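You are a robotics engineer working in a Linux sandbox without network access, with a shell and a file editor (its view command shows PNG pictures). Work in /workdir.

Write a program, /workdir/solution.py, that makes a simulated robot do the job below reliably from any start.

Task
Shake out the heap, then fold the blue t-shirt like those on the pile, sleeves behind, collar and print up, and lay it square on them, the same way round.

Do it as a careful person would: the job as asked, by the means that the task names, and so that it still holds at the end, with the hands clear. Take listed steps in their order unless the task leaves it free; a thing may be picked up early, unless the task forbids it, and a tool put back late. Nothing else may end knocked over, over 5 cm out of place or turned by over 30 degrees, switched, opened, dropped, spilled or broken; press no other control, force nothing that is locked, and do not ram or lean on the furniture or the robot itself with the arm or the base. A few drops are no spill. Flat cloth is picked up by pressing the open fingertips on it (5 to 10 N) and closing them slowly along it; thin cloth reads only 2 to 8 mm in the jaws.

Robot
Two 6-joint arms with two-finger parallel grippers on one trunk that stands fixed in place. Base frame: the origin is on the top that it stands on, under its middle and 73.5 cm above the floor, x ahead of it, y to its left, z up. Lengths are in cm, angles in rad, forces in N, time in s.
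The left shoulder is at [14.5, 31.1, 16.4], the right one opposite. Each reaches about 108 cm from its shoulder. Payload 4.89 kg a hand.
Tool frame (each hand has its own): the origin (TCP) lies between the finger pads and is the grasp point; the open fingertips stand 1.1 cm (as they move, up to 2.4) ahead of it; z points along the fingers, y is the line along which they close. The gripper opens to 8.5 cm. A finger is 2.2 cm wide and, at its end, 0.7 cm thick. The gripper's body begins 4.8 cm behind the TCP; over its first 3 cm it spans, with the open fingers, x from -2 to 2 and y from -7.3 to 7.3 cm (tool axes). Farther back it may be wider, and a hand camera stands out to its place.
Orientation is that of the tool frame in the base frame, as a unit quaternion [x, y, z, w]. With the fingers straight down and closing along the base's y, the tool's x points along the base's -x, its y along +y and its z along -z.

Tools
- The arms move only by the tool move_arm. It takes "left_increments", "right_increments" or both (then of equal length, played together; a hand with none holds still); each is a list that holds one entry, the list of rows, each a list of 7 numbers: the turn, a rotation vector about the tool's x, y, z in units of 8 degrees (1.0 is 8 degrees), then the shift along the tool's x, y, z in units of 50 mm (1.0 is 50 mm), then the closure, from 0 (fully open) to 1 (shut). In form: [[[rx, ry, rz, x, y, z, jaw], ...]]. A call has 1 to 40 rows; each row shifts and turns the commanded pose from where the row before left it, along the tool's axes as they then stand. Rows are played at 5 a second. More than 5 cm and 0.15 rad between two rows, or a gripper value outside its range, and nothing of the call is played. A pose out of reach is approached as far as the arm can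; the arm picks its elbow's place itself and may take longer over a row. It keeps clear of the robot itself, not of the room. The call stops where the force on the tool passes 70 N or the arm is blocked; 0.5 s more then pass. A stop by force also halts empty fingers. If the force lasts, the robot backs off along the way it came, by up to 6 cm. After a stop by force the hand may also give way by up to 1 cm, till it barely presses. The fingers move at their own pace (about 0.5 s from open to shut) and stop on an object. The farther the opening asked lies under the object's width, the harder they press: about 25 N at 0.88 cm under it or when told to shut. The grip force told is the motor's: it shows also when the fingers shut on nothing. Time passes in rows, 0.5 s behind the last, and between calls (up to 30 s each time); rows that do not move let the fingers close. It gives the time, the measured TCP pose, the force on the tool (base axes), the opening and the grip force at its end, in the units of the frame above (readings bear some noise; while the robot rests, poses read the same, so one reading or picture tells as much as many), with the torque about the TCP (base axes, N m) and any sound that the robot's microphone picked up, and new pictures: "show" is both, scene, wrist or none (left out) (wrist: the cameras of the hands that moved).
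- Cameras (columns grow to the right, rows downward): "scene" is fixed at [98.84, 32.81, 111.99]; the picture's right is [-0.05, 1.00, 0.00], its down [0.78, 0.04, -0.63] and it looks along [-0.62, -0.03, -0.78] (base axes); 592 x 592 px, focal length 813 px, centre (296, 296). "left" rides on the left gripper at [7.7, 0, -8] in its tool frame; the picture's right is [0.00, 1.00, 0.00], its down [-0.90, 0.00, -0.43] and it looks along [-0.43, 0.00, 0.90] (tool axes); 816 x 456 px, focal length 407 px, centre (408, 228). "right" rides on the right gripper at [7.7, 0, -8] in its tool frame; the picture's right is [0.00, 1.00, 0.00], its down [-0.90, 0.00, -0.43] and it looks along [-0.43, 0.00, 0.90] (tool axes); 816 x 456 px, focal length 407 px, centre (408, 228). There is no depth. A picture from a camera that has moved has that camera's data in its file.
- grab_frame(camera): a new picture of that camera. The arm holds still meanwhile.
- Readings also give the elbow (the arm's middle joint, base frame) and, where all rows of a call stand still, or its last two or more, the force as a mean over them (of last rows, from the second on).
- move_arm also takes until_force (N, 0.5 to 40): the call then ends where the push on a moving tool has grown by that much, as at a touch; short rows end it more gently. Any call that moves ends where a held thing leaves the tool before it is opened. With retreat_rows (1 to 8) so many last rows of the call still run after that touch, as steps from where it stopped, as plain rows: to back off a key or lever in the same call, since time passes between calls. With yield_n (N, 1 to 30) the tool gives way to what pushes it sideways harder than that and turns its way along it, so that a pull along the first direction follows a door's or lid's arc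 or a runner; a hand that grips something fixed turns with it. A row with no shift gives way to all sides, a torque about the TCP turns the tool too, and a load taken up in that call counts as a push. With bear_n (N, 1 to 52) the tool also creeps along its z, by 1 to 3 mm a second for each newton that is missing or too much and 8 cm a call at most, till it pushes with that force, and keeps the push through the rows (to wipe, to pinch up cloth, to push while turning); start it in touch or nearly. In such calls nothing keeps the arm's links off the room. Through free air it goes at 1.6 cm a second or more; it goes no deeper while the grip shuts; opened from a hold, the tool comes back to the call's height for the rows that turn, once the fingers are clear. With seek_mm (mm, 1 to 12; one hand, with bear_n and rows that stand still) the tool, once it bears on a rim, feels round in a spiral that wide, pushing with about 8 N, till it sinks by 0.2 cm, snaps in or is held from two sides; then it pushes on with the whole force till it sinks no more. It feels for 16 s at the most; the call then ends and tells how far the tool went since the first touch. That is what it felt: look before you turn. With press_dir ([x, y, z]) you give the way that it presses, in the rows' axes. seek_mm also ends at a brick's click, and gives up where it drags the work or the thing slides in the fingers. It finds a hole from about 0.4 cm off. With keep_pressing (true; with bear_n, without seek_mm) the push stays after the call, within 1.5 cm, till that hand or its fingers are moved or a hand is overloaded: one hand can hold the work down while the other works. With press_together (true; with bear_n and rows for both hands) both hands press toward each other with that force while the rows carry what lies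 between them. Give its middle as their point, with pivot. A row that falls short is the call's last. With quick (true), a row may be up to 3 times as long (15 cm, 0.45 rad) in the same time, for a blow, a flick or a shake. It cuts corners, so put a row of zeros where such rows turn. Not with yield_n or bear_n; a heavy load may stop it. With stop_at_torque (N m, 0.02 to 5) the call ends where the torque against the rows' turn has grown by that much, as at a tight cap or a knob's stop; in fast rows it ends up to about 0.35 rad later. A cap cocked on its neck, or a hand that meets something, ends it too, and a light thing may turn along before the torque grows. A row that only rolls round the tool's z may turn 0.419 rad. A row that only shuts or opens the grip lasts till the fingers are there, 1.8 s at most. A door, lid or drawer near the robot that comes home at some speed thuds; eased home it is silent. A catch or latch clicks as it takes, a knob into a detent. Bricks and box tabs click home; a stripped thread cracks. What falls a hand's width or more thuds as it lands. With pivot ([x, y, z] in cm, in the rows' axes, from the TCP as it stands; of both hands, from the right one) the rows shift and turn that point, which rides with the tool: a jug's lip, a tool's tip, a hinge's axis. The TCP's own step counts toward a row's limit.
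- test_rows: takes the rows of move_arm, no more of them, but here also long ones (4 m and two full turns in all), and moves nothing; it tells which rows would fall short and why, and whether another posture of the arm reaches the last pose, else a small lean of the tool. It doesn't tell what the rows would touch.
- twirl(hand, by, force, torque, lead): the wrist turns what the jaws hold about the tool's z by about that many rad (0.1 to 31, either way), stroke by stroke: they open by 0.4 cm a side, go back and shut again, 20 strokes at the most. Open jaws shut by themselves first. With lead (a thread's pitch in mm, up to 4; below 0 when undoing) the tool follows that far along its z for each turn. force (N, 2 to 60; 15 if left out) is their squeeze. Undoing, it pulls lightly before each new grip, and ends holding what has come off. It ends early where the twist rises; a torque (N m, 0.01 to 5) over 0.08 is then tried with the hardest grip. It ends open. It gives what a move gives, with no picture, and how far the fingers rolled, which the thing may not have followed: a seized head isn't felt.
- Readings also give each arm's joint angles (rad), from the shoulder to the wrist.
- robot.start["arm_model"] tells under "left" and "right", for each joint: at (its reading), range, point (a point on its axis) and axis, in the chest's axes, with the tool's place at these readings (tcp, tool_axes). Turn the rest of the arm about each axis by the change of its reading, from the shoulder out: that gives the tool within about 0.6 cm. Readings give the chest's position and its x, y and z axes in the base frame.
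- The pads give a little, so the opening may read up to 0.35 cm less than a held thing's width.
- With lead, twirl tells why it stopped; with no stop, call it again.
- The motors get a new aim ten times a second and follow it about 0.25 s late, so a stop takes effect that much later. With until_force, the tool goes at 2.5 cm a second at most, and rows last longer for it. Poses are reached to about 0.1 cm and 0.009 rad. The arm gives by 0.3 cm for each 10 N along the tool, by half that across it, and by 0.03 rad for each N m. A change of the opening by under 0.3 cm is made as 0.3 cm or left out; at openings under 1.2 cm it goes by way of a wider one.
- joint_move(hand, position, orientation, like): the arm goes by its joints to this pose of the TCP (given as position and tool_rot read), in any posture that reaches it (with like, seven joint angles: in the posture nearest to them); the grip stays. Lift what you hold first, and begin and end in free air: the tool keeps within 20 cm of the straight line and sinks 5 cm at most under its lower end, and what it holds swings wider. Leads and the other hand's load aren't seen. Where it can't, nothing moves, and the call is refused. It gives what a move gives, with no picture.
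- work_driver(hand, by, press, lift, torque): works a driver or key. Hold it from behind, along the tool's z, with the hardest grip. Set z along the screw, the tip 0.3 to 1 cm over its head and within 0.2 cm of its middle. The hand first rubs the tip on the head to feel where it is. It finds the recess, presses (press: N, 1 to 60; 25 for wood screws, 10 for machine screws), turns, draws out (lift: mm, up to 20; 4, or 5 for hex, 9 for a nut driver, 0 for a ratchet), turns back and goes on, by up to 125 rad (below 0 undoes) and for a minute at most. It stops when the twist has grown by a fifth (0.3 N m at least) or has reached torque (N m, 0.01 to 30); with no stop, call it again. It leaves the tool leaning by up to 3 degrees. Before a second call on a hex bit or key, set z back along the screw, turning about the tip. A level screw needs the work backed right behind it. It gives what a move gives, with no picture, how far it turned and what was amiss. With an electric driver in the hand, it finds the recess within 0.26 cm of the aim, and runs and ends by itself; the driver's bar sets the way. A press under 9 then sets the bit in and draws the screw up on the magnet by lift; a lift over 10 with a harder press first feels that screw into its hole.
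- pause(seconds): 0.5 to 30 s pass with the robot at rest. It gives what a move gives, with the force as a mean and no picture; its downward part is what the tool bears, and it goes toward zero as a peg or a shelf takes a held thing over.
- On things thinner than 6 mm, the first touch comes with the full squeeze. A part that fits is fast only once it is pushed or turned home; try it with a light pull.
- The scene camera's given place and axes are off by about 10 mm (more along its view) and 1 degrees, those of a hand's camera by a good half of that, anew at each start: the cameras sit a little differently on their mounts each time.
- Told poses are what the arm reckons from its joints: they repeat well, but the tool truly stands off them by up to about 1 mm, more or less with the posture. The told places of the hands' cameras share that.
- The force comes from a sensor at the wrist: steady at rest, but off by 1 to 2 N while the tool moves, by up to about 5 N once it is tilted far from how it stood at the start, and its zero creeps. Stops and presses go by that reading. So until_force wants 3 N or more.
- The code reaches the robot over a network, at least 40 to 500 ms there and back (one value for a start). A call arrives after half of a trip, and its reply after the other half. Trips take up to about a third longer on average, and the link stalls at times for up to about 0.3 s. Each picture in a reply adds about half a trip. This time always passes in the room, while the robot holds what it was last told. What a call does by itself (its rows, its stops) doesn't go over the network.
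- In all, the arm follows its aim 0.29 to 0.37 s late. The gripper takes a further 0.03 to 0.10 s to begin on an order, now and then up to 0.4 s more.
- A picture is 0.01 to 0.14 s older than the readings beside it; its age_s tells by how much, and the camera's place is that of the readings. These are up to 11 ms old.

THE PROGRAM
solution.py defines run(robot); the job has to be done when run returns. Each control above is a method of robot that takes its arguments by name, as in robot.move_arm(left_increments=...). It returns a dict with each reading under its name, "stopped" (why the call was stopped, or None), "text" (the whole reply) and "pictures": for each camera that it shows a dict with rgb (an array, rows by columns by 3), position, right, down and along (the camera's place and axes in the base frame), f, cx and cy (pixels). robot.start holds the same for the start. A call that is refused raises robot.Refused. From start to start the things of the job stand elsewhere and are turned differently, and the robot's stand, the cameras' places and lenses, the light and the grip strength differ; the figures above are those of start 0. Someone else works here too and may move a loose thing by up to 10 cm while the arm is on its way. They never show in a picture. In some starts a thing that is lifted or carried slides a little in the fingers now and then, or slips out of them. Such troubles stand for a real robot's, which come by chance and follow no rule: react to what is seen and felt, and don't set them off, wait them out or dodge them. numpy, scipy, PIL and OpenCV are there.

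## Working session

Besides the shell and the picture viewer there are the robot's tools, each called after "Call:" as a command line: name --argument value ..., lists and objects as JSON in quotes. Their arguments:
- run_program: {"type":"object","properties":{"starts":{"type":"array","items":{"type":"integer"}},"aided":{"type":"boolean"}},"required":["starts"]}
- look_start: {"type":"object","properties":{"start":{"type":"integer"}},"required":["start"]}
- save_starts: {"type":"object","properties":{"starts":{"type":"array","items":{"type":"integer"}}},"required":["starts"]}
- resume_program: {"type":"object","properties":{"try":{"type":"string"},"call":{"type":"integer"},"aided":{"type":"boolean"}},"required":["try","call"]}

Start 0 reads:
time_s: 0.0
left_position: [39.54, 51.25, 34.83]
left_tool_rot: [0.0, 1.0, 0.0, 0.0]
left_wrist_force: [0.0, 0.0, 0.0]
left_torque: [0.0, 0.0, 0.0]
left_width: 8.52
left_finger_force: 0.0
left_joint angles: [-0.665, -0.41, 0.0, 1.887, 1.478, 1.571, -0.665]
left_elbow: [-6.9, 31.0, 55.4]
right_position: [55.38, 9.11, 26.55]
right_tool_rot: [0.001, 1.0, 0.0, -0.001]
right_wrist_force: [0.0, 0.0, 0.0]
right_torque: [0.0, 0.0, 0.0]
right_width: 8.52
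right_finger_force: 0.0
right_joint angles: [0.613, 0.51, 0.0, 1.133, 1.641, 1.569, 0.614]
right_elbow: [22.5, -29.5, 53.51]
chest position: [-0.01, 0.01, 16.39]
chest axes: [[1.0, -0.0002, 0.0], [0.0002, 1.0, 0.0], [0.0, 0.0, 1.0]]
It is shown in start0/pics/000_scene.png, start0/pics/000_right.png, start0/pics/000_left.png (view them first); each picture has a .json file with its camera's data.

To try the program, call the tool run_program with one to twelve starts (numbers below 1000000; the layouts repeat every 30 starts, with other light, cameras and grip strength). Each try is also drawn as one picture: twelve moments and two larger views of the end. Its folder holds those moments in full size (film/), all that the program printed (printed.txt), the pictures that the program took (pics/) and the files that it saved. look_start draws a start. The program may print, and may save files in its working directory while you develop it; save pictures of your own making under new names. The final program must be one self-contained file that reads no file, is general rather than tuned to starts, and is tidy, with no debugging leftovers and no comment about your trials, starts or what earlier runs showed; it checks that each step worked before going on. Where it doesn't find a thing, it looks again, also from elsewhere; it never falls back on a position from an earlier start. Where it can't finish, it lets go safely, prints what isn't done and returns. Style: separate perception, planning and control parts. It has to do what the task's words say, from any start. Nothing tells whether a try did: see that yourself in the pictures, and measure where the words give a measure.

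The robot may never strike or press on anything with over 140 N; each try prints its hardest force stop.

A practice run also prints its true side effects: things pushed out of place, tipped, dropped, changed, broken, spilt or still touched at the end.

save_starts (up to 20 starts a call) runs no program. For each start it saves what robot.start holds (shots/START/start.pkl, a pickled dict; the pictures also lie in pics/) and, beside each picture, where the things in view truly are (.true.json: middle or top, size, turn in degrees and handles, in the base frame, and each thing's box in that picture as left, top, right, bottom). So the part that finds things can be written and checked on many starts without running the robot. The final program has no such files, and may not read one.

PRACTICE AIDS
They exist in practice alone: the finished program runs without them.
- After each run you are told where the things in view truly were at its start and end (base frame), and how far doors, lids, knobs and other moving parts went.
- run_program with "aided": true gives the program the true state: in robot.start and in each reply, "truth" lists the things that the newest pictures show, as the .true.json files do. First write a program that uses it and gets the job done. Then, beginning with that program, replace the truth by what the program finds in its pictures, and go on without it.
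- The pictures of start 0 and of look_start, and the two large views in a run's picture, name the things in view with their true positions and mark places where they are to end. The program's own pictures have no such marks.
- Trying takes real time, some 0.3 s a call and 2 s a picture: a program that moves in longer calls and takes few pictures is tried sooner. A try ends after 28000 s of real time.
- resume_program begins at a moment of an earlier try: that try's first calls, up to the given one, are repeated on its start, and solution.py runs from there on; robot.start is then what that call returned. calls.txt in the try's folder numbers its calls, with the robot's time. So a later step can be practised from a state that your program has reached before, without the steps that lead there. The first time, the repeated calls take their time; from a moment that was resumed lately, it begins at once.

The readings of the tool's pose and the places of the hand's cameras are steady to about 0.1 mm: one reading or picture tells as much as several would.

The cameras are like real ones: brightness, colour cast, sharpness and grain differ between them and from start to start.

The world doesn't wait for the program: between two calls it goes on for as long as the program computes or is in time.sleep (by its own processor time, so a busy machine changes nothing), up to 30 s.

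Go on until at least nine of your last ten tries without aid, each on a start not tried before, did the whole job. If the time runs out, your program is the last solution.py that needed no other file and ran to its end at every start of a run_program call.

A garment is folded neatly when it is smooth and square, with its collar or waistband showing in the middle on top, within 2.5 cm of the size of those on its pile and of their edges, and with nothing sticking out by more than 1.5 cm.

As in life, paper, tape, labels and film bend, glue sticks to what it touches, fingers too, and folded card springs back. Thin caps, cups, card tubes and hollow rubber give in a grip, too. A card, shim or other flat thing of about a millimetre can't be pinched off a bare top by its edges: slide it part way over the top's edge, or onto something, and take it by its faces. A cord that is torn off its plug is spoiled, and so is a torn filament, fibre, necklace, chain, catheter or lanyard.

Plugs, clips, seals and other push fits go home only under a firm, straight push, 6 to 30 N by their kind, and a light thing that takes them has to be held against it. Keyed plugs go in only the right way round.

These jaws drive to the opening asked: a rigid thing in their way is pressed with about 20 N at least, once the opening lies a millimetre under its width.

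```bash
cd /workdir; ls -laR . | head -50; cat start0/pics/*.json; nproc; free -g; python3 -c "import sys, numpy, scipy, cv2; print(sys.version, numpy.__version__, scipy.__version__, cv2.__version__)"
```

```text
.:
total 16
drwxr-xr-x  4 agent agent 4096 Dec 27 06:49 .
drwxr-xr-x 22 root  root  4096 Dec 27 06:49 ..
drwxr-xr-x  2 agent agent 4096 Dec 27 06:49 pics
drwxr-xr-x  3 agent agent 4096 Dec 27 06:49 start0

./pics:
total 8
drwxr-xr-x 2 agent agent 4096 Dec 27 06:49 .
drwxr-xr-x 4 agent agent 4096 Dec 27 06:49 ..

./start0:
total 12
drwxr-xr-x 3 agent agent 4096 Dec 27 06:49 .
drwxr-xr-x 4 agent agent 4096 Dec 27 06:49 ..
drwxr-xr-x 2 agent agent 4096 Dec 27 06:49 pics

./start0/pics:
total 1300
drwxr-xr-x 2 agent agent   4096 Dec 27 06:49 .
drwxr-xr-x 3 agent agent   4096 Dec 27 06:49 ..
-rw-r--r-- 1 agent agent    194 Jan  1  1970 000_left.json
-rw-r--r-- 1 agent agent 419300 Jan  1  1970 000_left.png
-rw-r--r-- 1 agent agent    192 Jan  1  1970 000_right.json
-rw-r--r-- 1 agent agent 417525 Jan  1  1970 000_right.png
-rw-r--r-- 1 agent agent    195 Jan  1  1970 000_scene.json
-rw-r--r-- 1 agent agent 468643 Jan  1  1970 000_scene.png
{"position": [31.88, 51.24, 42.86], "right": [0.0002, 1.0, -0.0003], "down": [0.9027, -0.0001, 0.4302], "along": [0.4302, -0.0004, -0.9027], "f": 407.0, "cx": 408.0, "cy": 228.0, "age_s": 0.028}{"position": [47.69, 9.12, 34.51], "right": [0.0011, 1.0, 0.0004], "down": [0.9031, -0.0011, 0.4295], "along": [0.4295, -0.0001, -0.9031], "f": 407.0, "cx": 408.0, "cy": 228.0, "age_s": 0.014}{"position": [98.84, 32.81, 111.99], "right": [-0.0547, 0.9985, 0.0], "down": [0.779, 0.0427, -0.6256], "along": [-0.6247, -0.0342, -0.7801], "f": 813.3, "cx": 296.0, "cy": 296.0, "age_s": 0.109}2
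               total        used        free      shared  buff/cache   available
Mem:               3           0           3           0           0           3
Swap:              0           0           0
3.13.15 (main, Aug  5 2026, 12:25:43) [GCC 15.3.0] 2.3.5 1.16.1 4.12.0
```

View /workdir/start0/pics/000_scene.png

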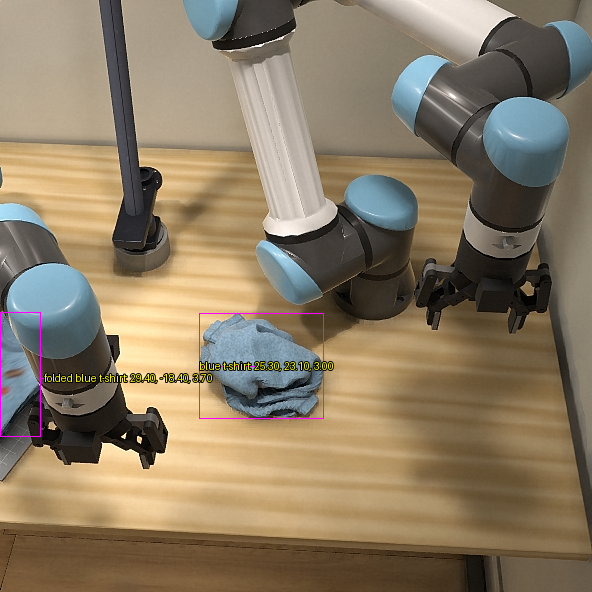

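View /workdir/start0/pics/000_right.png

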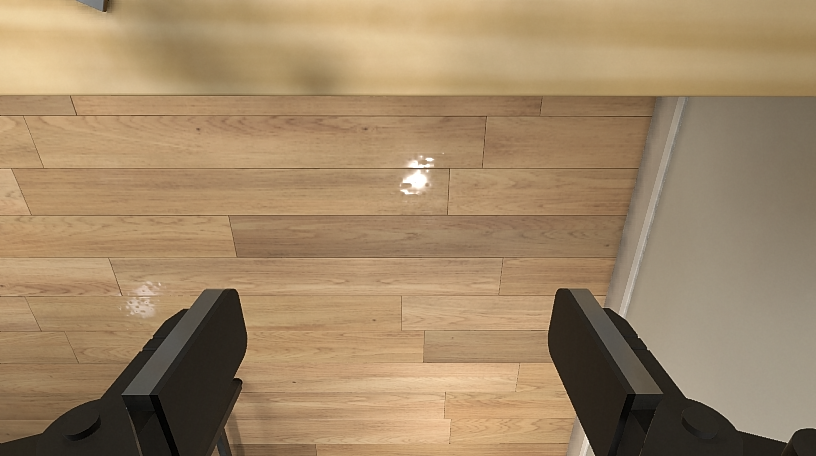

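View /workdir/start0/pics/000_left.png

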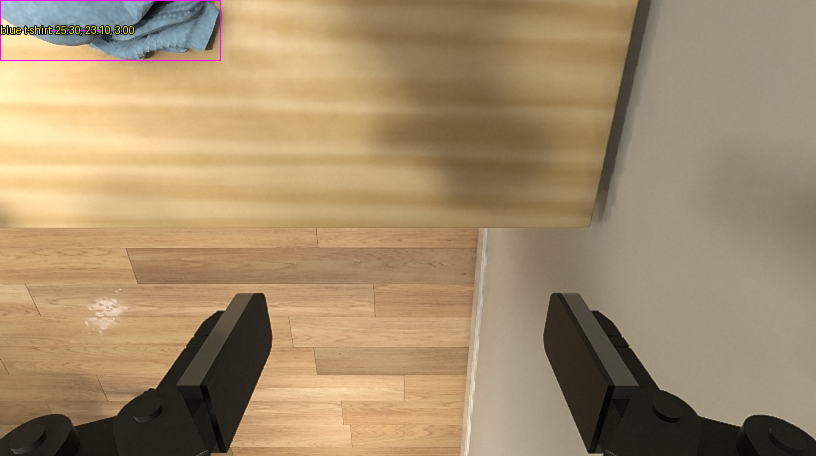

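Call:
save_starts --starts '[0,1,2,3,4,5,6,7,8,9,10,11,12,13,14,15,16,17,18,19]'

```text
shots/0: start.pkl, pics/000_scene.true.json, pics/000_right.true.json, pics/000_left.true.json
shots/1: start.pkl, pics/000_scene.true.json, pics/000_right.true.json, pics/000_left.true.json
shots/2: start.pkl, pics/000_scene.true.json, pics/000_right.true.json, pics/000_left.true.json
shots/3: start.pkl, pics/000_scene.true.json, pics/000_right.true.json, pics/000_left.true.json
shots/4: start.pkl, pics/000_scene.true.json, pics/000_right.true.json, pics/000_left.true.json
shots/5: start.pkl, pics/000_scene.true.json, pics/000_right.true.json, pics/000_left.true.json
shots/6: start.pkl, pics/000_scene.true.json, pics/000_right.true.json, pics/000_left.true.json
shots/7: start.pkl, pics/000_scene.true.json, pics/000_right.true.json, pics/000_left.true.json
shots/8: start.pkl, pics/000_scene.true.json, pics/000_right.true.json, pics/000_left.true.json
shots/9: start.pkl, pics/000_scene.true.json, pics/000_right.true.json, pics/000_left.true.json
shots/10: start.pkl, pics/000_scene.true.json, pics/000_right.true.json, pics/000_left.true.json
shots/11: start.pkl, pics/000_scene.true.json, pics/000_right.true.json, pics/000_left.true.json
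shots/12: start.pkl, pics/000_scene.true.json, pics/000_right.true.json, pics/000_left.true.json
shots/13: start.pkl, pics/000_scene.true.json, pics/000_right.true.json, pics/000_left.true.json
shots/14: start.pkl, pics/000_scene.true.json, pics/000_right.true.json, pics/000_left.true.json
shots/15: start.pkl, pics/000_scene.true.json, pics/000_right.true.json, pics/000_left.true.json
shots/16: start.pkl, pics/000_scene.true.json, pics/000_right.true.json, pics/000_left.true.json
shots/17: start.pkl, pics/000_scene.true.json, pics/000_right.true.json, pics/000_left.true.json
shots/18: start.pkl, pics/000_scene.true.json, pics/000_right.true.json, pics/000_left.true.json
shots/19: start.pkl, pics/000_scene.true.json, pics/000_right.true.json, pics/000_left.true.json
```

Call:
look_start --start 1

```text
time_s: 0.0
left_position: [37.88, 52.43, 36.03]
left_tool_rot: [0.0, 1.0, 0.0, 0.0]
left_wrist_force: [0.0, 0.0, 0.0]
left_torque: [0.0, 0.0, 0.0]
left_width: 8.53
left_finger_force: 0.0
left_joint angles: [-0.728, -0.44, 0.0, 1.873, 1.433, 1.573, -0.728]
left_elbow: [-7.0, 29.5, 54.89]
right_position: [47.44, 1.22, 33.2]
right_tool_rot: [0.001, 1.0, 0.0, -0.002]
right_wrist_force: [0.0, 0.0, 0.0]
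right_torque: [0.0, 0.0, 0.0]
right_width: 8.53
right_finger_force: 0.0
right_joint angles: [0.581, 0.22, 0.0, 1.363, 1.58, 1.569, 0.581]
right_elbow: [13.31, -36.41, 57.91]
chest position: [-0.01, 0.02, 16.39]
chest axes: [[1.0, -0.0002, 0.0], [0.0002, 1.0, 0.0], [0.0, 0.0, 1.0]]
pictures: runs/002_start1/pics/000_scene.png, runs/002_start1/pics/000_right.png, runs/002_start1/pics/000_left.png
```

```bash
cd /workdir; ls shots/0 shots/0/pics; for i in 0 1 2; do cat shots/$i/pics/000_scene.true.json; echo; done; python3 -c "
import pickle
s=pickle.load(open('shots/0/start.pkl','rb'))
for k,v in s.items():
    if k=='pictures':
        for c,p in v.items(): print(c,{a:(b if a!='rgb' else b.shape) for a,b in p.items()})
    else: print(k,repr(v))
"
python3 -c "
from PIL import Image
ims=[Image.open(f'/workdir/shots/{i}/pics/000_scene.png').resize((400,400)) for i in range(20)]
W=Image.new('RGB',(2000,1600))
for i,m in enumerate(ims): W.paste(m,((i%5)*400,(i//5)*400))
W.save('/tmp/m.png')"
```

```text
shots/0:
pics
start.pkl

shots/0/pics:
000_left.json
000_left.png
000_left.true.json
000_right.json
000_right.png
000_right.true.json
000_scene.json
000_scene.png
000_scene.true.json
{"time_s": 0.0, "things": [{"name": "blue t-shirt", "centre": [25.3, 23.1, 3.0], "corners": [[34.1, 24.5, 0.9], [25.4, 33.9, 1.1], [13.9, 19.1, 0.8], [23.5, 13.6, 0.3]], "top_z": 9.8, "own_corners": [[24.5, 30.2, 0.2], [25.1, 24.7, 0.1], [15.1, 19.5, 0.1], [32.8, 29.1, 0.1]], "lies_open": 0.2, "neck": [22.6, 14.5, 0.4], "box": [199, 313, 323, 418]}, {"name": "folded blue t-shirt", "centre": [29.4, -18.4, 3.7], "size": [18.9, 22.9, 2.1], "yaw": 68.0, "tilt": 0, "foot_top_z": [2.7, 4.8], "box": [0, 312, 40, 436]}]}
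{"time_s": 0.0, "things": [{"name": "blue t-shirt", "centre": [25.3, 23.1, 3.0], "corners": [[34.1, 24.5, 0.9], [25.4, 33.9, 1.1], [13.9, 19.1, 0.8], [23.5, 13.6, 0.3]], "top_z": 9.8, "own_corners": [[24.5, 30.2, 0.2], [25.1, 24.7, 0.1], [15.1, 19.5, 0.1], [32.8, 29.1, 0.1]], "lies_open": 0.2, "neck": [22.6, 14.5, 0.4], "box": [247, 358, 367, 468]}, {"name": "folded blue t-shirt", "centre": [34.3, -25.3, 3.7], "size": [18.9, 22.9, 2.1], "yaw": 78.0, "tilt": 0, "foot_top_z": [2.7, 4.8], "box": [0, 319, 82, 433]}, {"name": "folded blue t-shirt", "centre": [33.3, -25.1, 1.6], "size": [18.9, 22.9, 2.1], "yaw": 75.0, "tilt": 0, "foot_top_z": [0.4, 2.8], "box": [0, 348, 83, 437]}, {"name": "small grey board", "centre": [33.7, -25.6, 0.3], "size": [25.0, 29.0, 0.6], "yaw": 76.0, "tilt": 0, "foot_top_z": [0.0, 0.6], "box": [0, 310, 121, 473]}]}
{"time_s": 0.0, "things": [{"name": "blue t-shirt", "centre": [22.7, 24.9, 3.0], "corners": [[34.1, 28.9, 0.8], [24.5, 34.4, 0.3], [13.9, 23.5, 0.9], [22.6, 14.1, 1.1]], "top_z": 9.8, "own_corners": [[23.5, 17.8, 0.2], [22.9, 23.3, 0.1], [32.9, 28.5, 0.1], [15.2, 18.9, 0.1]], "lies_open": 0.2, "neck": [25.4, 33.5, 0.4], "box": [249, 350, 367, 469]}, {"name": "folded blue t-shirt", "centre": [28.5, -9.3, 3.7], "size": [18.9, 22.9, 2.1], "yaw": 81.0, "tilt": 0, "foot_top_z": [2.7, 4.8], "box": [30, 332, 182, 459]}, {"name": "folded blue t-shirt", "centre": [27.5, -9.0, 1.6], "size": [18.9, 22.9, 2.1], "yaw": 78.0, "tilt": 0, "foot_top_z": [0.4, 2.8], "box": [64, 336, 183, 461]}, {"name": "small grey board", "centre": [27.9, -9.6, 0.3], "size": [25.0, 29.0, 0.6], "yaw": 80.0, "tilt": 0, "foot_top_z": [0.0, 0.6], "box": [0, 322, 215, 497]}]}
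stopped None
text 'time_s: 0.0\nleft_position: [39.54, 51.25, 34.83]\nleft_tool_rot: [0.0, 1.0, 0.0, 0.0]\nleft_wrist_force: [0.0, 0.0, 0.0]\nleft_torque: [0.0, 0.0, 0.0]\nleft_width: 8.52\nleft_finger_force: 0.0\nleft_joint angles: [-0.665, -0.41, 0.0, 1.887, 1.478, 1.571, -0.665]\nleft_elbow: [-6.9, 31.0, 55.4]\nright_position: [55.38, 9.11, 26.55]\nright_tool_rot: [0.001, 1.0, 0.0, -0.001]\nright_wrist_force: [0.0, 0.0, 0.0]\nright_torque: [0.0, 0.0, 0.0]\nright_width: 8.52\nright_finger_force: 0.0\nright_joint angles: [0.613, 0.51, 0.0, 1.133, 1.641, 1.569, 0.614]\nright_elbow: [22.5, -29.5, 53.51]\nchest position: [-0.01, 0.01, 16.39]\nchest axes: [[1.0, -0.0002, 0.0], [0.0002, 1.0, 0.0], [0.0, 0.0, 1.0]]'
time_s 0.0
left_position [39.54, 51.25, 34.83]
left_tool_rot [0.0, 1.0, 0.0, 0.0]
left_wrist_force [0.0, 0.0, 0.0]
left_torque [0.0, 0.0, 0.0]
left_width 8.52
left_finger_force 0.0
left_joint angles [-0.665, -0.41, 0.0, 1.887, 1.478, 1.571, -0.665]
left_elbow [-6.9, 31.0, 55.4]
right_position [55.38, 9.11, 26.55]
right_tool_rot [0.001, 1.0, 0.0, -0.001]
right_wrist_force [0.0, 0.0, 0.0]
right_torque [0.0, 0.0, 0.0]
right_width 8.52
right_finger_force 0.0
right_joint angles [0.613, 0.51, 0.0, 1.133, 1.641, 1.569, 0.614]
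right_elbow [22.5, -29.5, 53.51]
chest position [-0.01, 0.01, 16.39]
chest axes [[1.0, -0.0002, 0.0], [0.0002, 1.0, 0.0], [0.0, 0.0, 1.0]]
scene {'position': array([ 98.84,  32.81, 111.99]), 'right': array([-0.0547,  0.9985,  0.    ]), 'down': array([ 0.779 ,  0.0427, -0.6256]), 'along': array([-0.6247, -0.0342, -0.7801]), 'f': 813.3, 'cx': 296.0, 'cy': 296.0, 'age_s': 0.109, 'rgb': (592, 592, 3)}
right {'position': array([47.69,  9.12, 34.51]), 'right': array([1.1e-03, 1.0e+00, 4.0e-04]), 'down': array([ 0.9031, -0.0011,  0.4295]), 'along': array([ 4.295e-01, -1.000e-04, -9.031e-01]), 'f': 407.0, 'cx': 408.0, 'cy': 228.0, 'age_s': 0.014, 'rgb': (456, 816, 3)}
left {'position': array([31.88, 51.24, 42.86]), 'right': array([ 2.e-04,  1.e+00, -3.e-04]), 'down': array([ 9.027e-01, -1.000e-04,  4.302e-01]), 'along': array([ 4.302e-01, -4.000e-04, -9.027e-01]), 'f': 407.0, 'cx': 408.0, 'cy': 228.0, 'age_s': 0.028, 'rgb': (456, 816, 3)}
arm_model {'left': {'at': [-0.66514, -0.40998, 0.0, 1.88757, 1.47777, 1.5708, -0.66549], 'range': [[-2.96706, 2.96706], [-1.65806, 1.95477], [0.0, 0.0], [0.03491, 2.86234], [-1.15192, 4.76475], [-2.96706, 2.96706], [-3.05433, 3.05433]], 'point': [[6.0, 42.0, 0.0], [14.52, 31.14, 0.0], [14.52, 31.14, 0.0], [-6.9, 31.0, 38.98], [23.82, 55.08, 42.63], [31.65, 45.09, 42.63], [39.52, 51.26, 32.63]], 'axis': [[0.0, 0.0, -1.0], [-0.6171, 0.7869, 0.0], [0.0, 0.0, 0.0], [-0.6171, 0.7869, 0.0], [0.6171, -0.7869, 0.0], [0.7869, 0.6171, 0.0001], [-0.0001, -0.0001, 1.0]], 'slides': [False, False, False, False, False, False, False], 'tcp': [39.52, 51.26, 18.43], 'tool_axes': [[-1.0, 0.0004, -0.0001], [0.0004, 1.0, 0.0001], [0.0001, 0.0001, -1.0]]}, 'right': {'at': [0.61279, 0.50876, 0.0, 1.1322, 1.64078, 1.56957, 0.61366], 'range': [[-2.96706, 2.96706], [-1.65806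, 1.95477], [0.0, 0.0], [0.03491, 2.86234], [-1.15192, 4.76475], [-2.96706, 2.96706], [-3.05433, 3.05433]], 'point': [[6.0, -42.0, 0.0], [-1.94, -30.71, 0.0], [-1.94, -30.71, 0.0], [22.54, -29.52, 37.12], [54.53, -7.03, 34.37], [47.22, 3.36, 34.37], [55.39, 9.12, 24.36]], 'axis': [[0.0, 0.0, 1.0], [-0.5751, 0.8181, 0.0], [0.0, 0.0, 0.0], [-0.5751, 0.8181, 0.0], [0.5751, -0.8181, 0.0], [-0.8181, -0.5751, 0.0003], [-0.0009, 0.0008, -1.0]], 'slides': [False, False, False, False, False, False, False], 'tcp': [55.38, 9.13, 10.16], 'tool_axes': [[-1.0, 0.0009, 0.0009], [0.0009, 1.0, 0.0008], [-0.0009, 0.0008, -1.0]]}}
```

View /tmp/m.png

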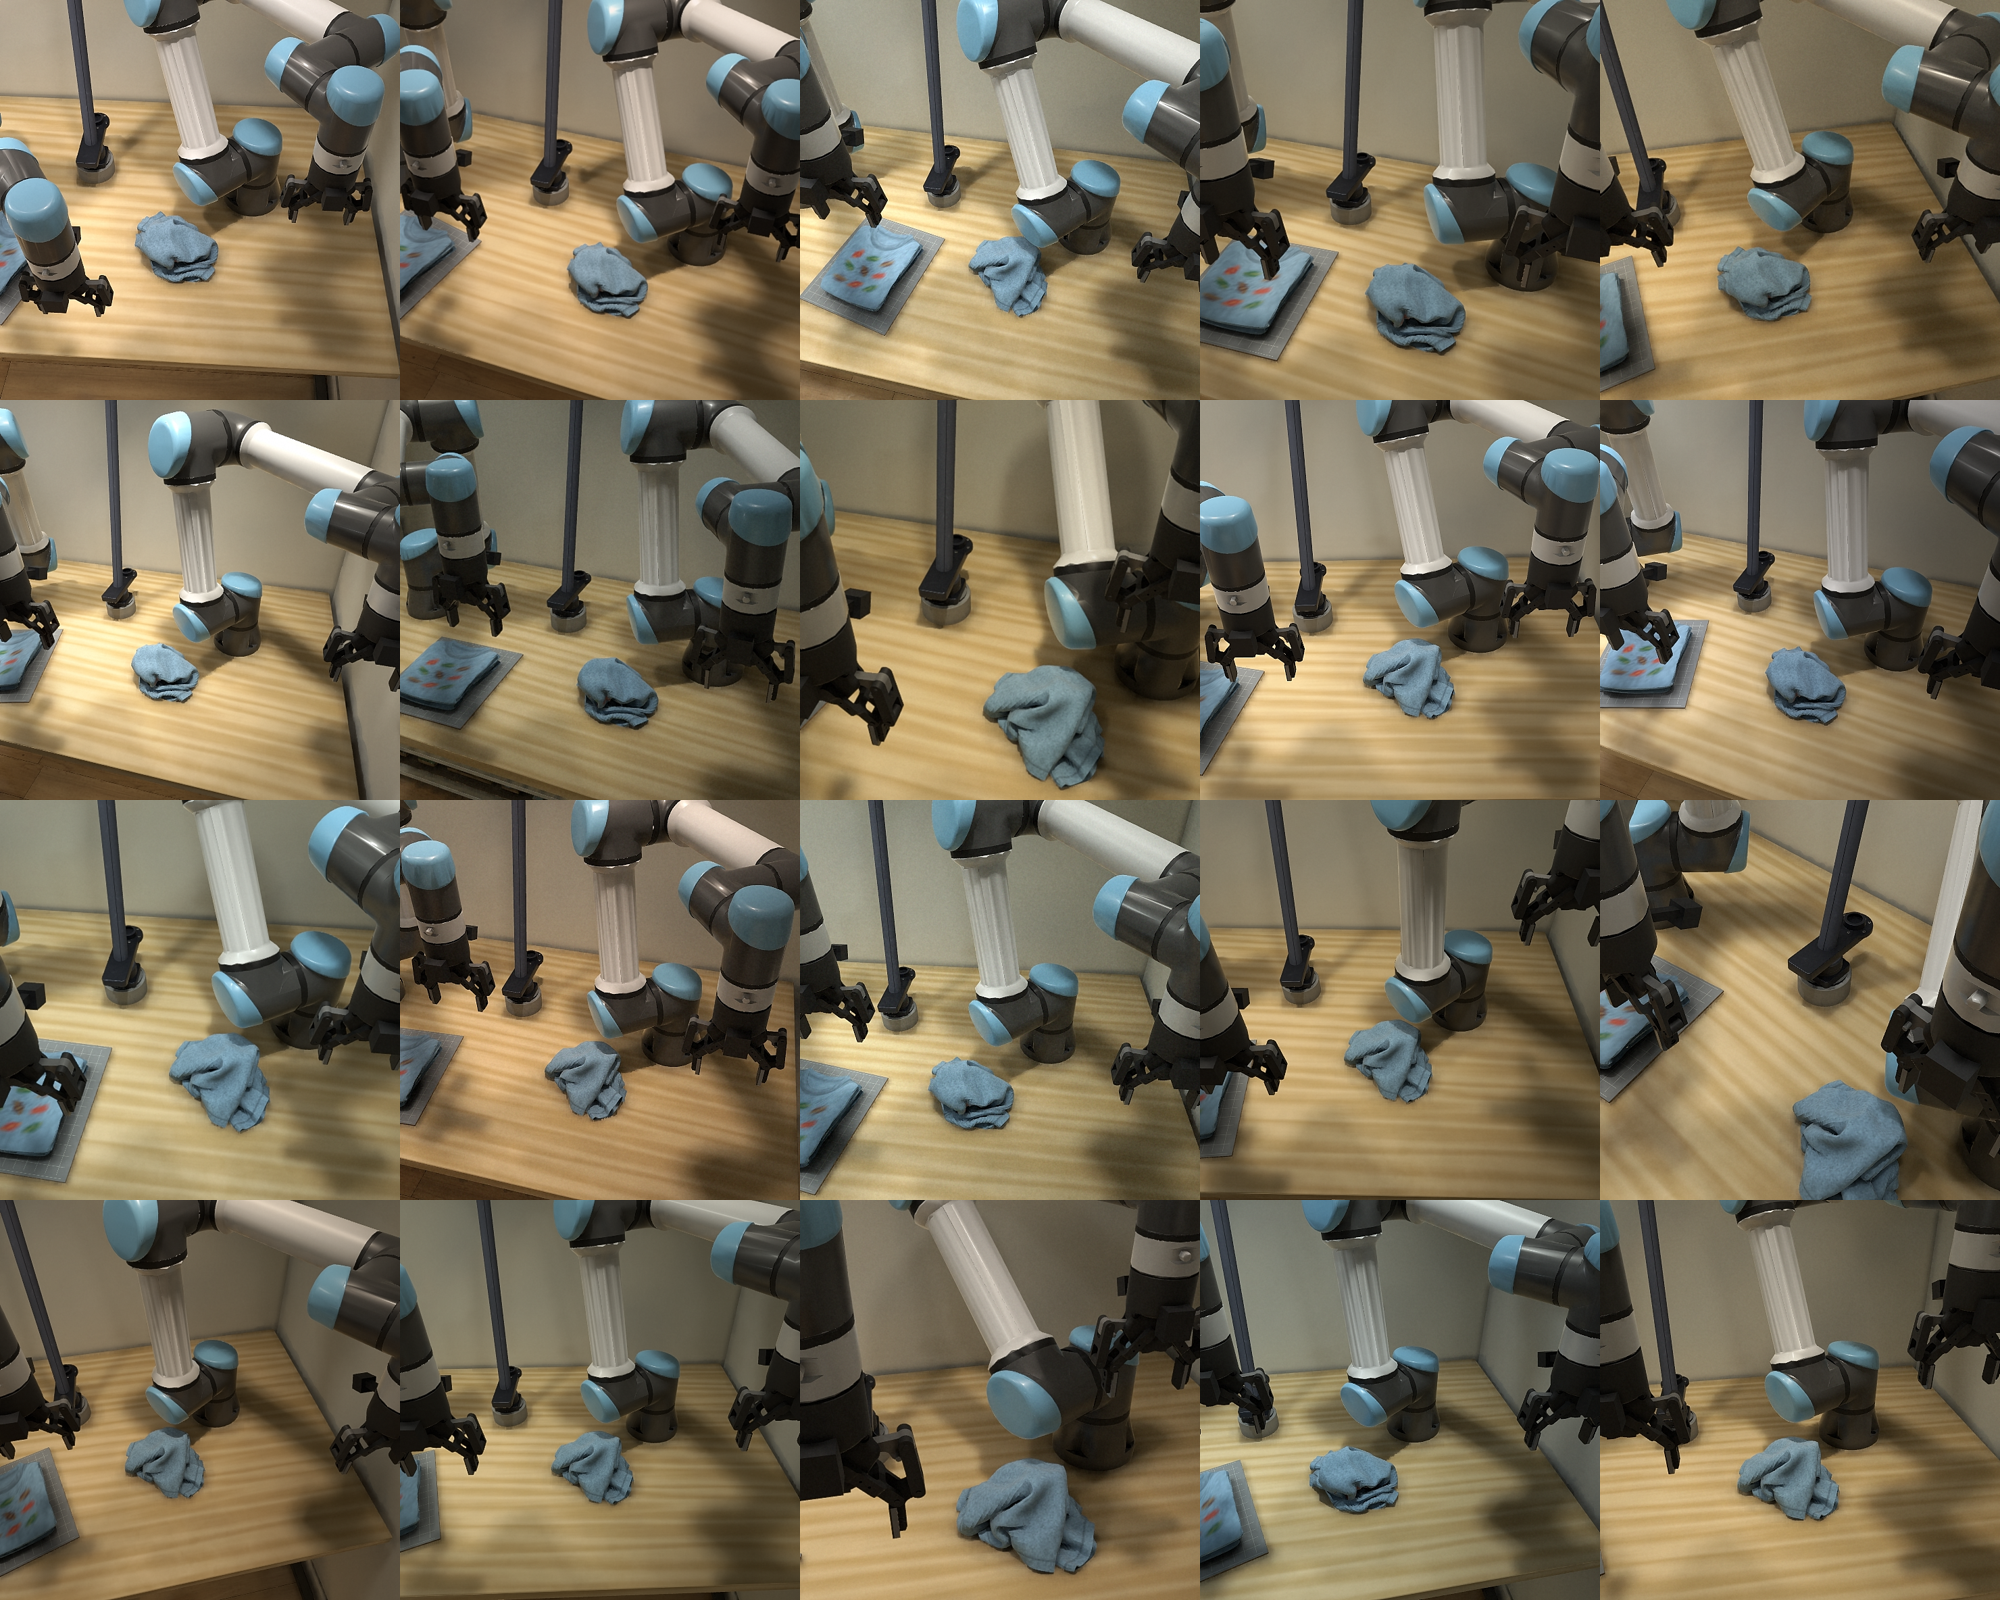

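Call:
save_starts --starts '[20,21,22,23,24,25,26,27,28,29]'

```text
shots/20: start.pkl, pics/000_scene.true.json, pics/000_right.true.json, pics/000_left.true.json
shots/21: start.pkl, pics/000_scene.true.json, pics/000_right.true.json, pics/000_left.true.json
shots/22: start.pkl, pics/000_scene.true.json, pics/000_right.true.json, pics/000_left.true.json
shots/23: start.pkl, pics/000_scene.true.json, pics/000_right.true.json, pics/000_left.true.json
shots/24: start.pkl, pics/000_scene.true.json, pics/000_right.true.json, pics/000_left.true.json
shots/25: start.pkl, pics/000_scene.true.json, pics/000_right.true.json, pics/000_left.true.json
shots/26: start.pkl, pics/000_scene.true.json, pics/000_right.true.json, pics/000_left.true.json
shots/27: start.pkl, pics/000_scene.true.json, pics/000_right.true.json, pics/000_left.true.json
shots/28: start.pkl, pics/000_scene.true.json, pics/000_right.true.json, pics/000_left.true.json
shots/29: start.pkl, pics/000_scene.true.json, pics/000_right.true.json, pics/000_left.true.json
```

```bash
cd /workdir; python3 -c "
import json,pickle,numpy as np
for i in range(30):
    s=pickle.load(open(f'shots/{i}/start.pkl','rb'))
    T={}
    for c in ['scene','left','right']:
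        for t in json.load(open(f'shots/{i}/pics/000_{c}.true.json'))['things']:
            T[(t['name'],tuple(t['centre']))]=t
    print(i,'L',s['left_position'],'R',s['right_position'],'cam',s['pictures']['scene']['position'],s['pictures']['scene']['f'],s['pictures']['scene']['rgb'].shape,s['pictures']['left']['f'],s['pictures']['right']['f'],s['pictures']['left']['rgb'].shape)
    for k,t in T.items():
        print('    ',t['name'],t['centre'],t.get('yaw'),t.get('size'),t.get('neck'),t.get('own_corners'))
"
```

```text
0 L [39.54, 51.25, 34.83] R [55.38, 9.11, 26.55] cam [ 98.84  32.81 111.99] 813.3 (592, 592, 3) 407.0 407.0 (456, 816, 3)
     blue t-shirt [25.3, 23.1, 3.0] None None [22.6, 14.5, 0.4] [[24.5, 30.2, 0.2], [25.1, 24.7, 0.1], [15.1, 19.5, 0.1], [32.8, 29.1, 0.1]]
     folded blue t-shirt [29.4, -18.4, 3.7] 68.0 [18.9, 22.9, 2.1] None None
1 L [37.88, 52.43, 36.03] R [47.44, 1.22, 33.2] cam [102.58  47.12 103.02] 813.3 (592, 592, 3) 407.0 407.0 (456, 816, 3)
     blue t-shirt [25.3, 23.1, 3.0] None None [22.6, 14.5, 0.4] [[24.5, 30.2, 0.2], [25.1, 24.7, 0.1], [15.1, 19.5, 0.1], [32.8, 29.1, 0.1]]
     folded blue t-shirt [34.3, -25.3, 3.7] 78.0 [18.9, 22.9, 2.1] None None
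     folded blue t-shirt [33.3, -25.1, 1.6] 75.0 [18.9, 22.9, 2.1] None None
     small grey board [33.7, -25.6, 0.3] 76.0 [25.0, 29.0, 0.6] None None
2 L [36.2, 53.81, 29.36] R [38.91, 0.79, 36.16] cam [71.59 34.36 81.21] 546.7 (592, 592, 3) 407.0 407.0 (456, 816, 3)
     blue t-shirt [22.7, 24.9, 3.0] None None [25.4, 33.5, 0.4] [[23.5, 17.8, 0.2], [22.9, 23.3, 0.1], [32.9, 28.5, 0.1], [15.2, 18.9, 0.1]]
     folded blue t-shirt [28.5, -9.3, 3.7] 81.0 [18.9, 22.9, 2.1] None None
     folded blue t-shirt [27.5, -9.0, 1.6] 78.0 [18.9, 22.9, 2.1] None None
     small grey board [27.9, -9.6, 0.3] 80.0 [25.0, 29.0, 0.6] None None
3 L [41.82, 46.84, 30.17] R [47.03, 6.16, 26.15] cam [83.37 41.24 67.24] 681.2 (592, 592, 3) 407.0 407.0 (456, 816, 3)
     blue t-shirt [25.3, 23.1, 3.0] None None [22.6, 14.5, 0.4] [[24.5, 30.2, 0.2], [25.1, 24.7, 0.1], [15.1, 19.5, 0.1], [32.8, 29.1, 0.1]]
     folded blue t-shirt [30.6, -7.6, 3.7] 95.0 [18.9, 22.9, 2.1] None None
     folded blue t-shirt [29.4, -8.3, 1.6] 92.0 [18.9, 22.9, 2.1] None None
     small grey board [30.1, -8.1, 0.3] 94.0 [25.0, 29.0, 0.6] None None
4 L [41.45, 53.22, 27.46] R [38.47, 5.38, 33.05] cam [72.22 21.86 77.53] 583.6 (592, 592, 3) 407.0 407.0 (456, 816, 3)
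     blue t-shirt [25.3, 23.1, 3.0] None None [22.6, 14.5, 0.4] [[24.5, 30.2, 0.2], [25.1, 24.7, 0.1], [15.1, 19.5, 0.1], [32.8, 29.1, 0.1]]
     folded blue t-shirt [28.8, -14.2, 3.7] 105.0 [18.9, 22.9, 2.1] None None
     folded blue t-shirt [27.8, -15.4, 1.6] 103.0 [18.9, 22.9, 2.1] None None
     small grey board [28.4, -14.7, 0.3] 104.0 [25.0, 29.0, 0.6] None None
5 L [43.08, 66.54, 29.38] R [47.2, 5.31, 29.17] cam [88.16 48.14 73.04] 495.7 (592, 592, 3) 407.0 407.0 (456, 816, 3)
     blue t-shirt [25.3, 23.1, 3.0] None None [22.6, 14.5, 0.4] [[24.5, 30.2, 0.2], [25.1, 24.7, 0.1], [15.1, 19.5, 0.1], [32.8, 29.1, 0.1]]
     folded blue t-shirt [31.8, -22.2, 3.7] 106.0 [18.9, 22.9, 2.1] None None
     folded blue t-shirt [30.9, -23.4, 1.6] 103.0 [18.9, 22.9, 2.1] None None
     small grey board [31.5, -22.8, 0.3] 105.0 [25.0, 29.0, 0.6] None None
6 L [48.64, 53.15, 29.51] R [47.18, 4.95, 28.98] cam [115.79  60.15  82.26] 813.3 (592, 592, 3) 407.0 407.0 (456, 816, 3)
     blue t-shirt [25.3, 23.1, 3.0] None None [22.6, 14.5, 0.4] [[24.5, 30.2, 0.2], [25.1, 24.7, 0.1], [15.1, 19.5, 0.1], [32.8, 29.1, 0.1]]
     folded blue t-shirt [33.6, -15.8, 3.7] 93.0 [18.9, 22.9, 2.1] None None
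     folded blue t-shirt [32.4, -16.4, 1.6] 90.0 [18.9, 22.9, 2.1] None None
     small grey board [33.1, -16.3, 0.3] 92.0 [25.0, 29.0, 0.6] None None
7 L [29.21, 37.31, 31.5] R [47.21, 4.79, 26.56] cam [74.94 29.22 72.84] 775.6 (592, 592, 3) 407.0 407.0 (456, 816, 3)
     blue t-shirt [22.7, 24.9, 3.0] None None [25.4, 33.5, 0.4] [[23.5, 17.8, 0.2], [22.9, 23.3, 0.1], [32.9, 28.5, 0.1], [15.2, 18.9, 0.1]]
     folded blue t-shirt [31.7, -25.7, 3.7] 76.0 [18.9, 22.9, 2.1] None None
     folded blue t-shirt [30.7, -25.7, 1.6] 73.0 [18.9, 22.9, 2.1] None None
     small grey board [31.0, -26.0, 0.3] 75.0 [25.0, 29.0, 0.6] None None
8 L [41.87, 46.5, 31.2] R [47.48, 0.27, 27.73] cam [112.29  22.9   90.25] 813.3 (592, 592, 3) 407.0 407.0 (456, 816, 3)
     blue t-shirt [22.7, 24.9, 3.0] None None [25.4, 33.5, 0.4] [[23.5, 17.8, 0.2], [22.9, 23.3, 0.1], [32.9, 28.5, 0.1], [15.2, 18.9, 0.1]]
     folded blue t-shirt [30.8, -24.3, 3.7] 78.0 [18.9, 22.9, 2.1] None None
     folded blue t-shirt [29.8, -24.2, 1.6] 75.0 [18.9, 22.9, 2.1] None None
     small grey board [30.2, -24.6, 0.3] 77.0 [25.0, 29.0, 0.6] None None
9 L [45.48, 52.51, 34.99] R [47.36, 3.25, 28.57] cam [80.6  42.53 74.55] 573.9 (592, 592, 3) 407.0 407.0 (456, 816, 3)
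     blue t-shirt [25.3, 23.1, 3.0] None None [22.6, 14.5, 0.4] [[24.5, 30.2, 0.2], [25.1, 24.7, 0.1], [15.1, 19.5, 0.1], [32.8, 29.1, 0.1]]
     folded blue t-shirt [30.2, -15.3, 3.7] 110.0 [18.9, 22.9, 2.1] None None
     folded blue t-shirt [29.3, -16.2, 1.6] 107.0 [18.9, 22.9, 2.1] None None
     small grey board [29.8, -15.9, 0.3] 109.0 [25.0, 29.0, 0.6] None None
10 L [35.4, 43.48, 28.98] R [47.42, 2.7, 31.11] cam [72.12 25.29 79.46] 664.1 (592, 592, 3) 407.0 407.0 (456, 816, 3)
     blue t-shirt [22.7, 24.9, 3.0] None None [25.4, 33.5, 0.4] [[23.5, 17.8, 0.2], [22.9, 23.3, 0.1], [32.9, 28.5, 0.1], [15.2, 18.9, 0.1]]
     folded blue t-shirt [31.9, -12.0, 3.7] 89.0 [18.9, 22.9, 2.1] None None
     folded blue t-shirt [30.9, -12.2, 1.6] 86.0 [18.9, 22.9, 2.1] None None
     small grey board [31.4, -12.4, 0.3] 87.0 [25.0, 29.0, 0.6] None None
11 L [47.32, 54.45, 37.01] R [38.58, 4.72, 33.91] cam [107.8   49.33  99.24] 813.3 (592, 592, 3) 407.0 407.0 (456, 816, 3)
     blue t-shirt [22.7, 24.9, 3.0] None None [25.4, 33.5, 0.4] [[23.5, 17.8, 0.2], [22.9, 23.3, 0.1], [32.9, 28.5, 0.1], [15.2, 18.9, 0.1]]
     folded blue t-shirt [31.8, -21.8, 3.7] 95.0 [18.9, 22.9, 2.1] None None
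     folded blue t-shirt [30.6, -22.5, 1.6] 92.0 [18.9, 22.9, 2.1] None None
     small grey board [31.3, -22.3, 0.3] 94.0 [25.0, 29.0, 0.6] None None
12 L [44.57, 55.38, 28.27] R [38.51, 5.1, 31.57] cam [81.92 35.39 72.16] 571.7 (592, 592, 3) 407.0 407.0 (456, 816, 3)
     blue t-shirt [25.3, 23.1, 3.0] None None [22.6, 14.5, 0.4] [[24.5, 30.2, 0.2], [25.1, 24.7, 0.1], [15.1, 19.5, 0.1], [32.8, 29.1, 0.1]]
     folded blue t-shirt [34.4, -11.3, 3.7] 81.0 [18.9, 22.9, 2.1] None None
     folded blue t-shirt [33.4, -11.0, 1.6] 79.0 [18.9, 22.9, 2.1] None None
     small grey board [33.8, -11.6, 0.3] 80.0 [25.0, 29.0, 0.6] None None
13 L [33.75, 49.26, 45.0] R [47.34, 4.09, 27.6] cam [78.1  27.58 78.74] 608.2 (592, 592, 3) 407.0 407.0 (456, 816, 3)
     blue t-shirt [22.7, 24.9, 3.0] None None [25.4, 33.5, 0.4] [[23.5, 17.8, 0.2], [22.9, 23.3, 0.1], [32.9, 28.5, 0.1], [15.2, 18.9, 0.1]]
     folded blue t-shirt [33.4, -18.7, 3.7] 96.0 [18.9, 22.9, 2.1] None None
     folded blue t-shirt [32.2, -19.5, 1.6] 94.0 [18.9, 22.9, 2.1] None None
     small grey board [32.9, -19.2, 0.3] 95.0 [25.0, 29.0, 0.6] None None
14 L [28.25, 38.1, 34.31] R [38.46, 5.39, 29.4] cam [56.13 45.14 75.95] 813.3 (592, 592, 3) 407.0 407.0 (456, 816, 3)
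     blue t-shirt [22.7, 24.9, 3.0] None None [25.4, 33.5, 0.4] [[23.5, 17.8, 0.2], [22.9, 23.3, 0.1], [32.9, 28.5, 0.1], [15.2, 18.9, 0.1]]
     folded blue t-shirt [30.4, -22.5, 3.7] 100.0 [18.9, 22.9, 2.1] None None
     folded blue t-shirt [29.4, -23.7, 1.6] 98.0 [18.9, 22.9, 2.1] None None
     small grey board [30.0, -23.1, 0.3] 99.0 [25.0, 29.0, 0.6] None None
15 L [50.67, 56.68, 32.8] R [38.48, 4.99, 34.99] cam [78.29 23.04 82.23] 537.7 (592, 592, 3) 407.0 407.0 (456, 816, 3)
     blue t-shirt [22.7, 24.9, 3.0] None None [25.4, 33.5, 0.4] [[23.5, 17.8, 0.2], [22.9, 23.3, 0.1], [32.9, 28.5, 0.1], [15.2, 18.9, 0.1]]
     folded blue t-shirt [28.9, -13.1, 3.7] 109.0 [18.9, 22.9, 2.1] None None
     folded blue t-shirt [28.0, -14.1, 1.6] 107.0 [18.9, 22.9, 2.1] None None
     small grey board [28.5, -13.7, 0.3] 108.0 [25.0, 29.0, 0.6] None None
16 L [47.64, 51.76, 31.79] R [47.46, 1.32, 28.13] cam [87.42 24.85 69.74] 536.7 (592, 592, 3) 407.0 407.0 (456, 816, 3)
     blue t-shirt [22.7, 24.9, 3.0] None None [25.4, 33.5, 0.4] [[23.5, 17.8, 0.2], [22.9, 23.3, 0.1], [32.9, 28.5, 0.1], [15.2, 18.9, 0.1]]
     folded blue t-shirt [32.6, -24.1, 3.7] 112.0 [18.9, 22.9, 2.1] None None
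     folded blue t-shirt [31.8, -24.9, 1.6] 109.0 [18.9, 22.9, 2.1] None None
     small grey board [32.3, -24.7, 0.3] 111.0 [25.0, 29.0, 0.6] None None
17 L [28.35, 38.11, 27.07] R [47.46, 1.35, 28.0] cam [83.76  6.9  62.87] 813.3 (592, 592, 3) 407.0 407.0 (456, 816, 3)
     blue t-shirt [22.7, 24.9, 3.0] None None [25.4, 33.5, 0.4] [[23.5, 17.8, 0.2], [22.9, 23.3, 0.1], [32.9, 28.5, 0.1], [15.2, 18.9, 0.1]]
     folded blue t-shirt [35.1, -23.5, 3.7] 80.0 [18.9, 22.9, 2.1] None None
     folded blue t-shirt [34.1, -23.3, 1.6] 77.0 [18.9, 22.9, 2.1] None None
     small grey board [34.5, -23.9, 0.3] 79.0 [25.0, 29.0, 0.6] None None
18 L [47.49, 55.55, 28.14] R [38.57, 4.78, 29.83] cam [88.65 21.26 66.48] 561.5 (592, 592, 3) 407.0 407.0 (456, 816, 3)
     blue t-shirt [25.3, 23.1, 3.0] None None [22.6, 14.5, 0.4] [[24.5, 30.2, 0.2], [25.1, 24.7, 0.1], [15.1, 19.5, 0.1], [32.8, 29.1, 0.1]]
     folded blue t-shirt [31.1, -9.9, 3.7] 110.0 [18.9, 22.9, 2.1] None None
     folded blue t-shirt [30.3, -10.8, 1.6] 107.0 [18.9, 22.9, 2.1] None None
     small grey board [30.8, -10.5, 0.3] 109.0 [25.0, 29.0, 0.6] None None
19 L [42.41, 46.04, 33.11] R [47.34, 2.77, 27.11] cam [89.46 16.82 59.27] 619.2 (592, 592, 3) 407.0 407.0 (456, 816, 3)
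     blue t-shirt [22.7, 24.9, 3.0] None None [25.4, 33.5, 0.4] [[23.5, 17.8, 0.2], [22.9, 23.3, 0.1], [32.9, 28.5, 0.1], [15.2, 18.9, 0.1]]
     folded blue t-shirt [31.1, -24.2, 3.7] 112.0 [18.9, 22.9, 2.1] None None
     folded blue t-shirt [30.3, -25.0, 1.6] 109.0 [18.9, 22.9, 2.1] None None
     small grey board [30.8, -24.9, 0.3] 111.0 [25.0, 29.0, 0.6] None None
20 L [48.51, 28.17, 36.08] R [61.69, -22.44, 29.55] cam [91.89  4.02 78.66] 551.7 (592, 592, 3) 407.0 407.0 (456, 816, 3)
     blue t-shirt [30.3, 3.1, 3.0] None None [27.6, -5.5, 0.4] [[29.5, 10.2, 0.2], [30.1, 4.7, 0.1], [20.1, -0.5, 0.1], [37.8, 9.1, 0.1]]
     folded blue t-shirt [34.5, -46.8, 3.7] 75.0 [18.9, 22.9, 2.1] None None
21 L [29.09, 37.49, 27.18] R [46.56, 9.13, 32.0] cam [76.15 53.59 61.62] 813.3 (592, 592, 3) 407.0 407.0 (456, 816, 3)
     blue t-shirt [22.7, 24.9, 3.0] None None [25.4, 33.5, 0.4] [[23.5, 17.8, 0.2], [22.9, 23.3, 0.1], [32.9, 28.5, 0.1], [15.2, 18.9, 0.1]]
22 L [37.41, 46.12, 26.74] R [38.82, 1.31, 36.06] cam [ 63.11 -17.65  68.58] 687.5 (592, 592, 3) 407.0 407.0 (456, 816, 3)
     blue t-shirt [22.7, 24.9, 3.0] None None [25.4, 33.5, 0.4] [[23.5, 17.8, 0.2], [22.9, 23.3, 0.1], [32.9, 28.5, 0.1], [15.2, 18.9, 0.1]]
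     folded blue t-shirt [33.4, -12.0, 3.7] 84.0 [18.9, 22.9, 2.1] None None
     small grey board [32.9, -12.4, 0.3] 82.0 [25.0, 29.0, 0.6] None None
23 L [42.64, 50.05, 32.33] R [47.09, 5.97, 28.77] cam [ 91.97  36.6  109.76] 813.3 (592, 592, 3) 407.0 407.0 (456, 816, 3)
     blue t-shirt [25.3, 23.1, 3.0] None None [22.6, 14.5, 0.4] [[24.5, 30.2, 0.2], [25.1, 24.7, 0.1], [15.1, 19.5, 0.1], [32.8, 29.1, 0.1]]
     folded blue t-shirt [32.7, -23.5, 3.7] 62.0 [18.9, 22.9, 2.1] None None
     folded blue t-shirt [31.8, -23.8, 1.6] 59.0 [18.9, 22.9, 2.1] None None
     small grey board [32.0, -23.6, 0.3] 61.0 [25.0, 29.0, 0.6] None None
24 L [48.14, 58.32, 35.82] R [38.74, 2.96, 36.92] cam [95.62 43.18 62.7 ] 547.7 (592, 592, 3) 407.0 407.0 (456, 816, 3)
     blue t-shirt [22.7, 24.9, 3.0] None None [25.4, 33.5, 0.4] [[23.5, 17.8, 0.2], [22.9, 23.3, 0.1], [32.9, 28.5, 0.1], [15.2, 18.9, 0.1]]
     folded blue t-shirt [28.2, -19.0, 3.7] 89.0 [18.9, 22.9, 2.1] None None
     folded blue t-shirt [27.2, -19.2, 1.6] 86.0 [18.9, 22.9, 2.1] None None
     small grey board [27.7, -19.5, 0.3] 88.0 [25.0, 29.0, 0.6] None None
25 L [47.42, 52.7, 35.81] R [38.43, 5.28, 28.89] cam [82.04 57.64 68.2 ] 805.9 (592, 592, 3) 407.0 407.0 (456, 816, 3)
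     blue t-shirt [22.7, 24.9, 3.0] None None [25.4, 33.5, 0.4] [[23.5, 17.8, 0.2], [22.9, 23.3, 0.1], [32.9, 28.5, 0.1], [15.2, 18.9, 0.1]]
     folded blue t-shirt [33.3, -12.9, 3.7] 105.0 [18.9, 22.9, 2.1] None None
     folded blue t-shirt [32.4, -14.1, 1.6] 103.0 [18.9, 22.9, 2.1] None None
     small grey board [32.9, -13.5, 0.3] 104.0 [25.0, 29.0, 0.6] None None
26 L [48.2, 59.33, 27.15] R [38.45, 5.22, 35.27] cam [71.98 19.88 84.73] 543.4 (592, 592, 3) 407.0 407.0 (456, 816, 3)
     blue t-shirt [25.3, 23.1, 3.0] None None [22.6, 14.5, 0.4] [[24.5, 30.2, 0.2], [25.1, 24.7, 0.1], [15.1, 19.5, 0.1], [32.8, 29.1, 0.1]]
     folded blue t-shirt [29.3, -16.0, 3.7] 98.0 [18.9, 22.9, 2.1] None None
     folded blue t-shirt [28.2, -17.1, 1.6] 95.0 [18.9, 22.9, 2.1] None None
     small grey board [28.9, -16.6, 0.3] 97.0 [25.0, 29.0, 0.6] None None
27 L [58.59, 34.52, 27.06] R [53.87, -15.62, 30.14] cam [120.86  20.58  93.59] 813.3 (592, 592, 3) 407.0 407.0 (456, 816, 3)
     blue t-shirt [27.7, 4.9, 3.0] None None [30.4, 13.5, 0.4] [[28.5, -2.2, 0.2], [27.9, 3.3, 0.1], [37.9, 8.5, 0.1], [20.2, -1.1, 0.1]]
     folded blue t-shirt [35.0, -41.3, 3.7] 120.0 [18.9, 22.9, 2.1] None None
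     folded blue t-shirt [34.4, -41.8, 1.6] 117.0 [18.9, 22.9, 2.1] None None
     small grey board [34.8, -42.0, 0.3] 119.0 [25.0, 29.0, 0.6] None None
28 L [46.04, 59.18, 30.43] R [38.53, 4.85, 32.45] cam [ 69.21 -14.17  67.33] 532.7 (592, 592, 3) 407.0 407.0 (456, 816, 3)
     blue t-shirt [25.3, 23.1, 3.0] None None [22.6, 14.5, 0.4] [[24.5, 30.2, 0.2], [25.1, 24.7, 0.1], [15.1, 19.5, 0.1], [32.8, 29.1, 0.1]]
     folded blue t-shirt [33.5, -7.7, 3.7] 74.0 [18.9, 22.9, 2.1] None None
     small grey board [32.8, -8.0, 0.3] 73.0 [25.0, 29.0, 0.6] None None
29 L [48.57, 52.84, 37.01] R [47.46, 0.6, 33.18] cam [77.49 23.09 84.04] 527.3 (592, 592, 3) 407.0 407.0 (456, 816, 3)
     blue t-shirt [25.3, 23.1, 3.0] None None [22.6, 14.5, 0.4] [[24.5, 30.2, 0.2], [25.1, 24.7, 0.1], [15.1, 19.5, 0.1], [32.8, 29.1, 0.1]]
     folded blue t-shirt [32.0, -23.2, 3.7] 78.0 [18.9, 22.9, 2.1] None None
     folded blue t-shirt [31.0, -23.0, 1.6] 76.0 [18.9, 22.9, 2.1] None None
     small grey board [31.4, -23.5, 0.3] 77.0 [25.0, 29.0, 0.6] None None
```

```bash
cd /workdir; python3 -c "
from PIL import Image
ims=[Image.open(f'/workdir/shots/{i}/pics/000_scene.png').resize((400,400)) for i in range(20,30)]
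W=Image.new('RGB',(2000,800))
for i,m in enumerate(ims): W.paste(m,((i%5)*400,(i//5)*400))
W.save('/tmp/m.png')"; ls runs runs/*; pip list 2>/dev/null
```

```text
runs:
002_start1

runs/002_start1:
pics
```

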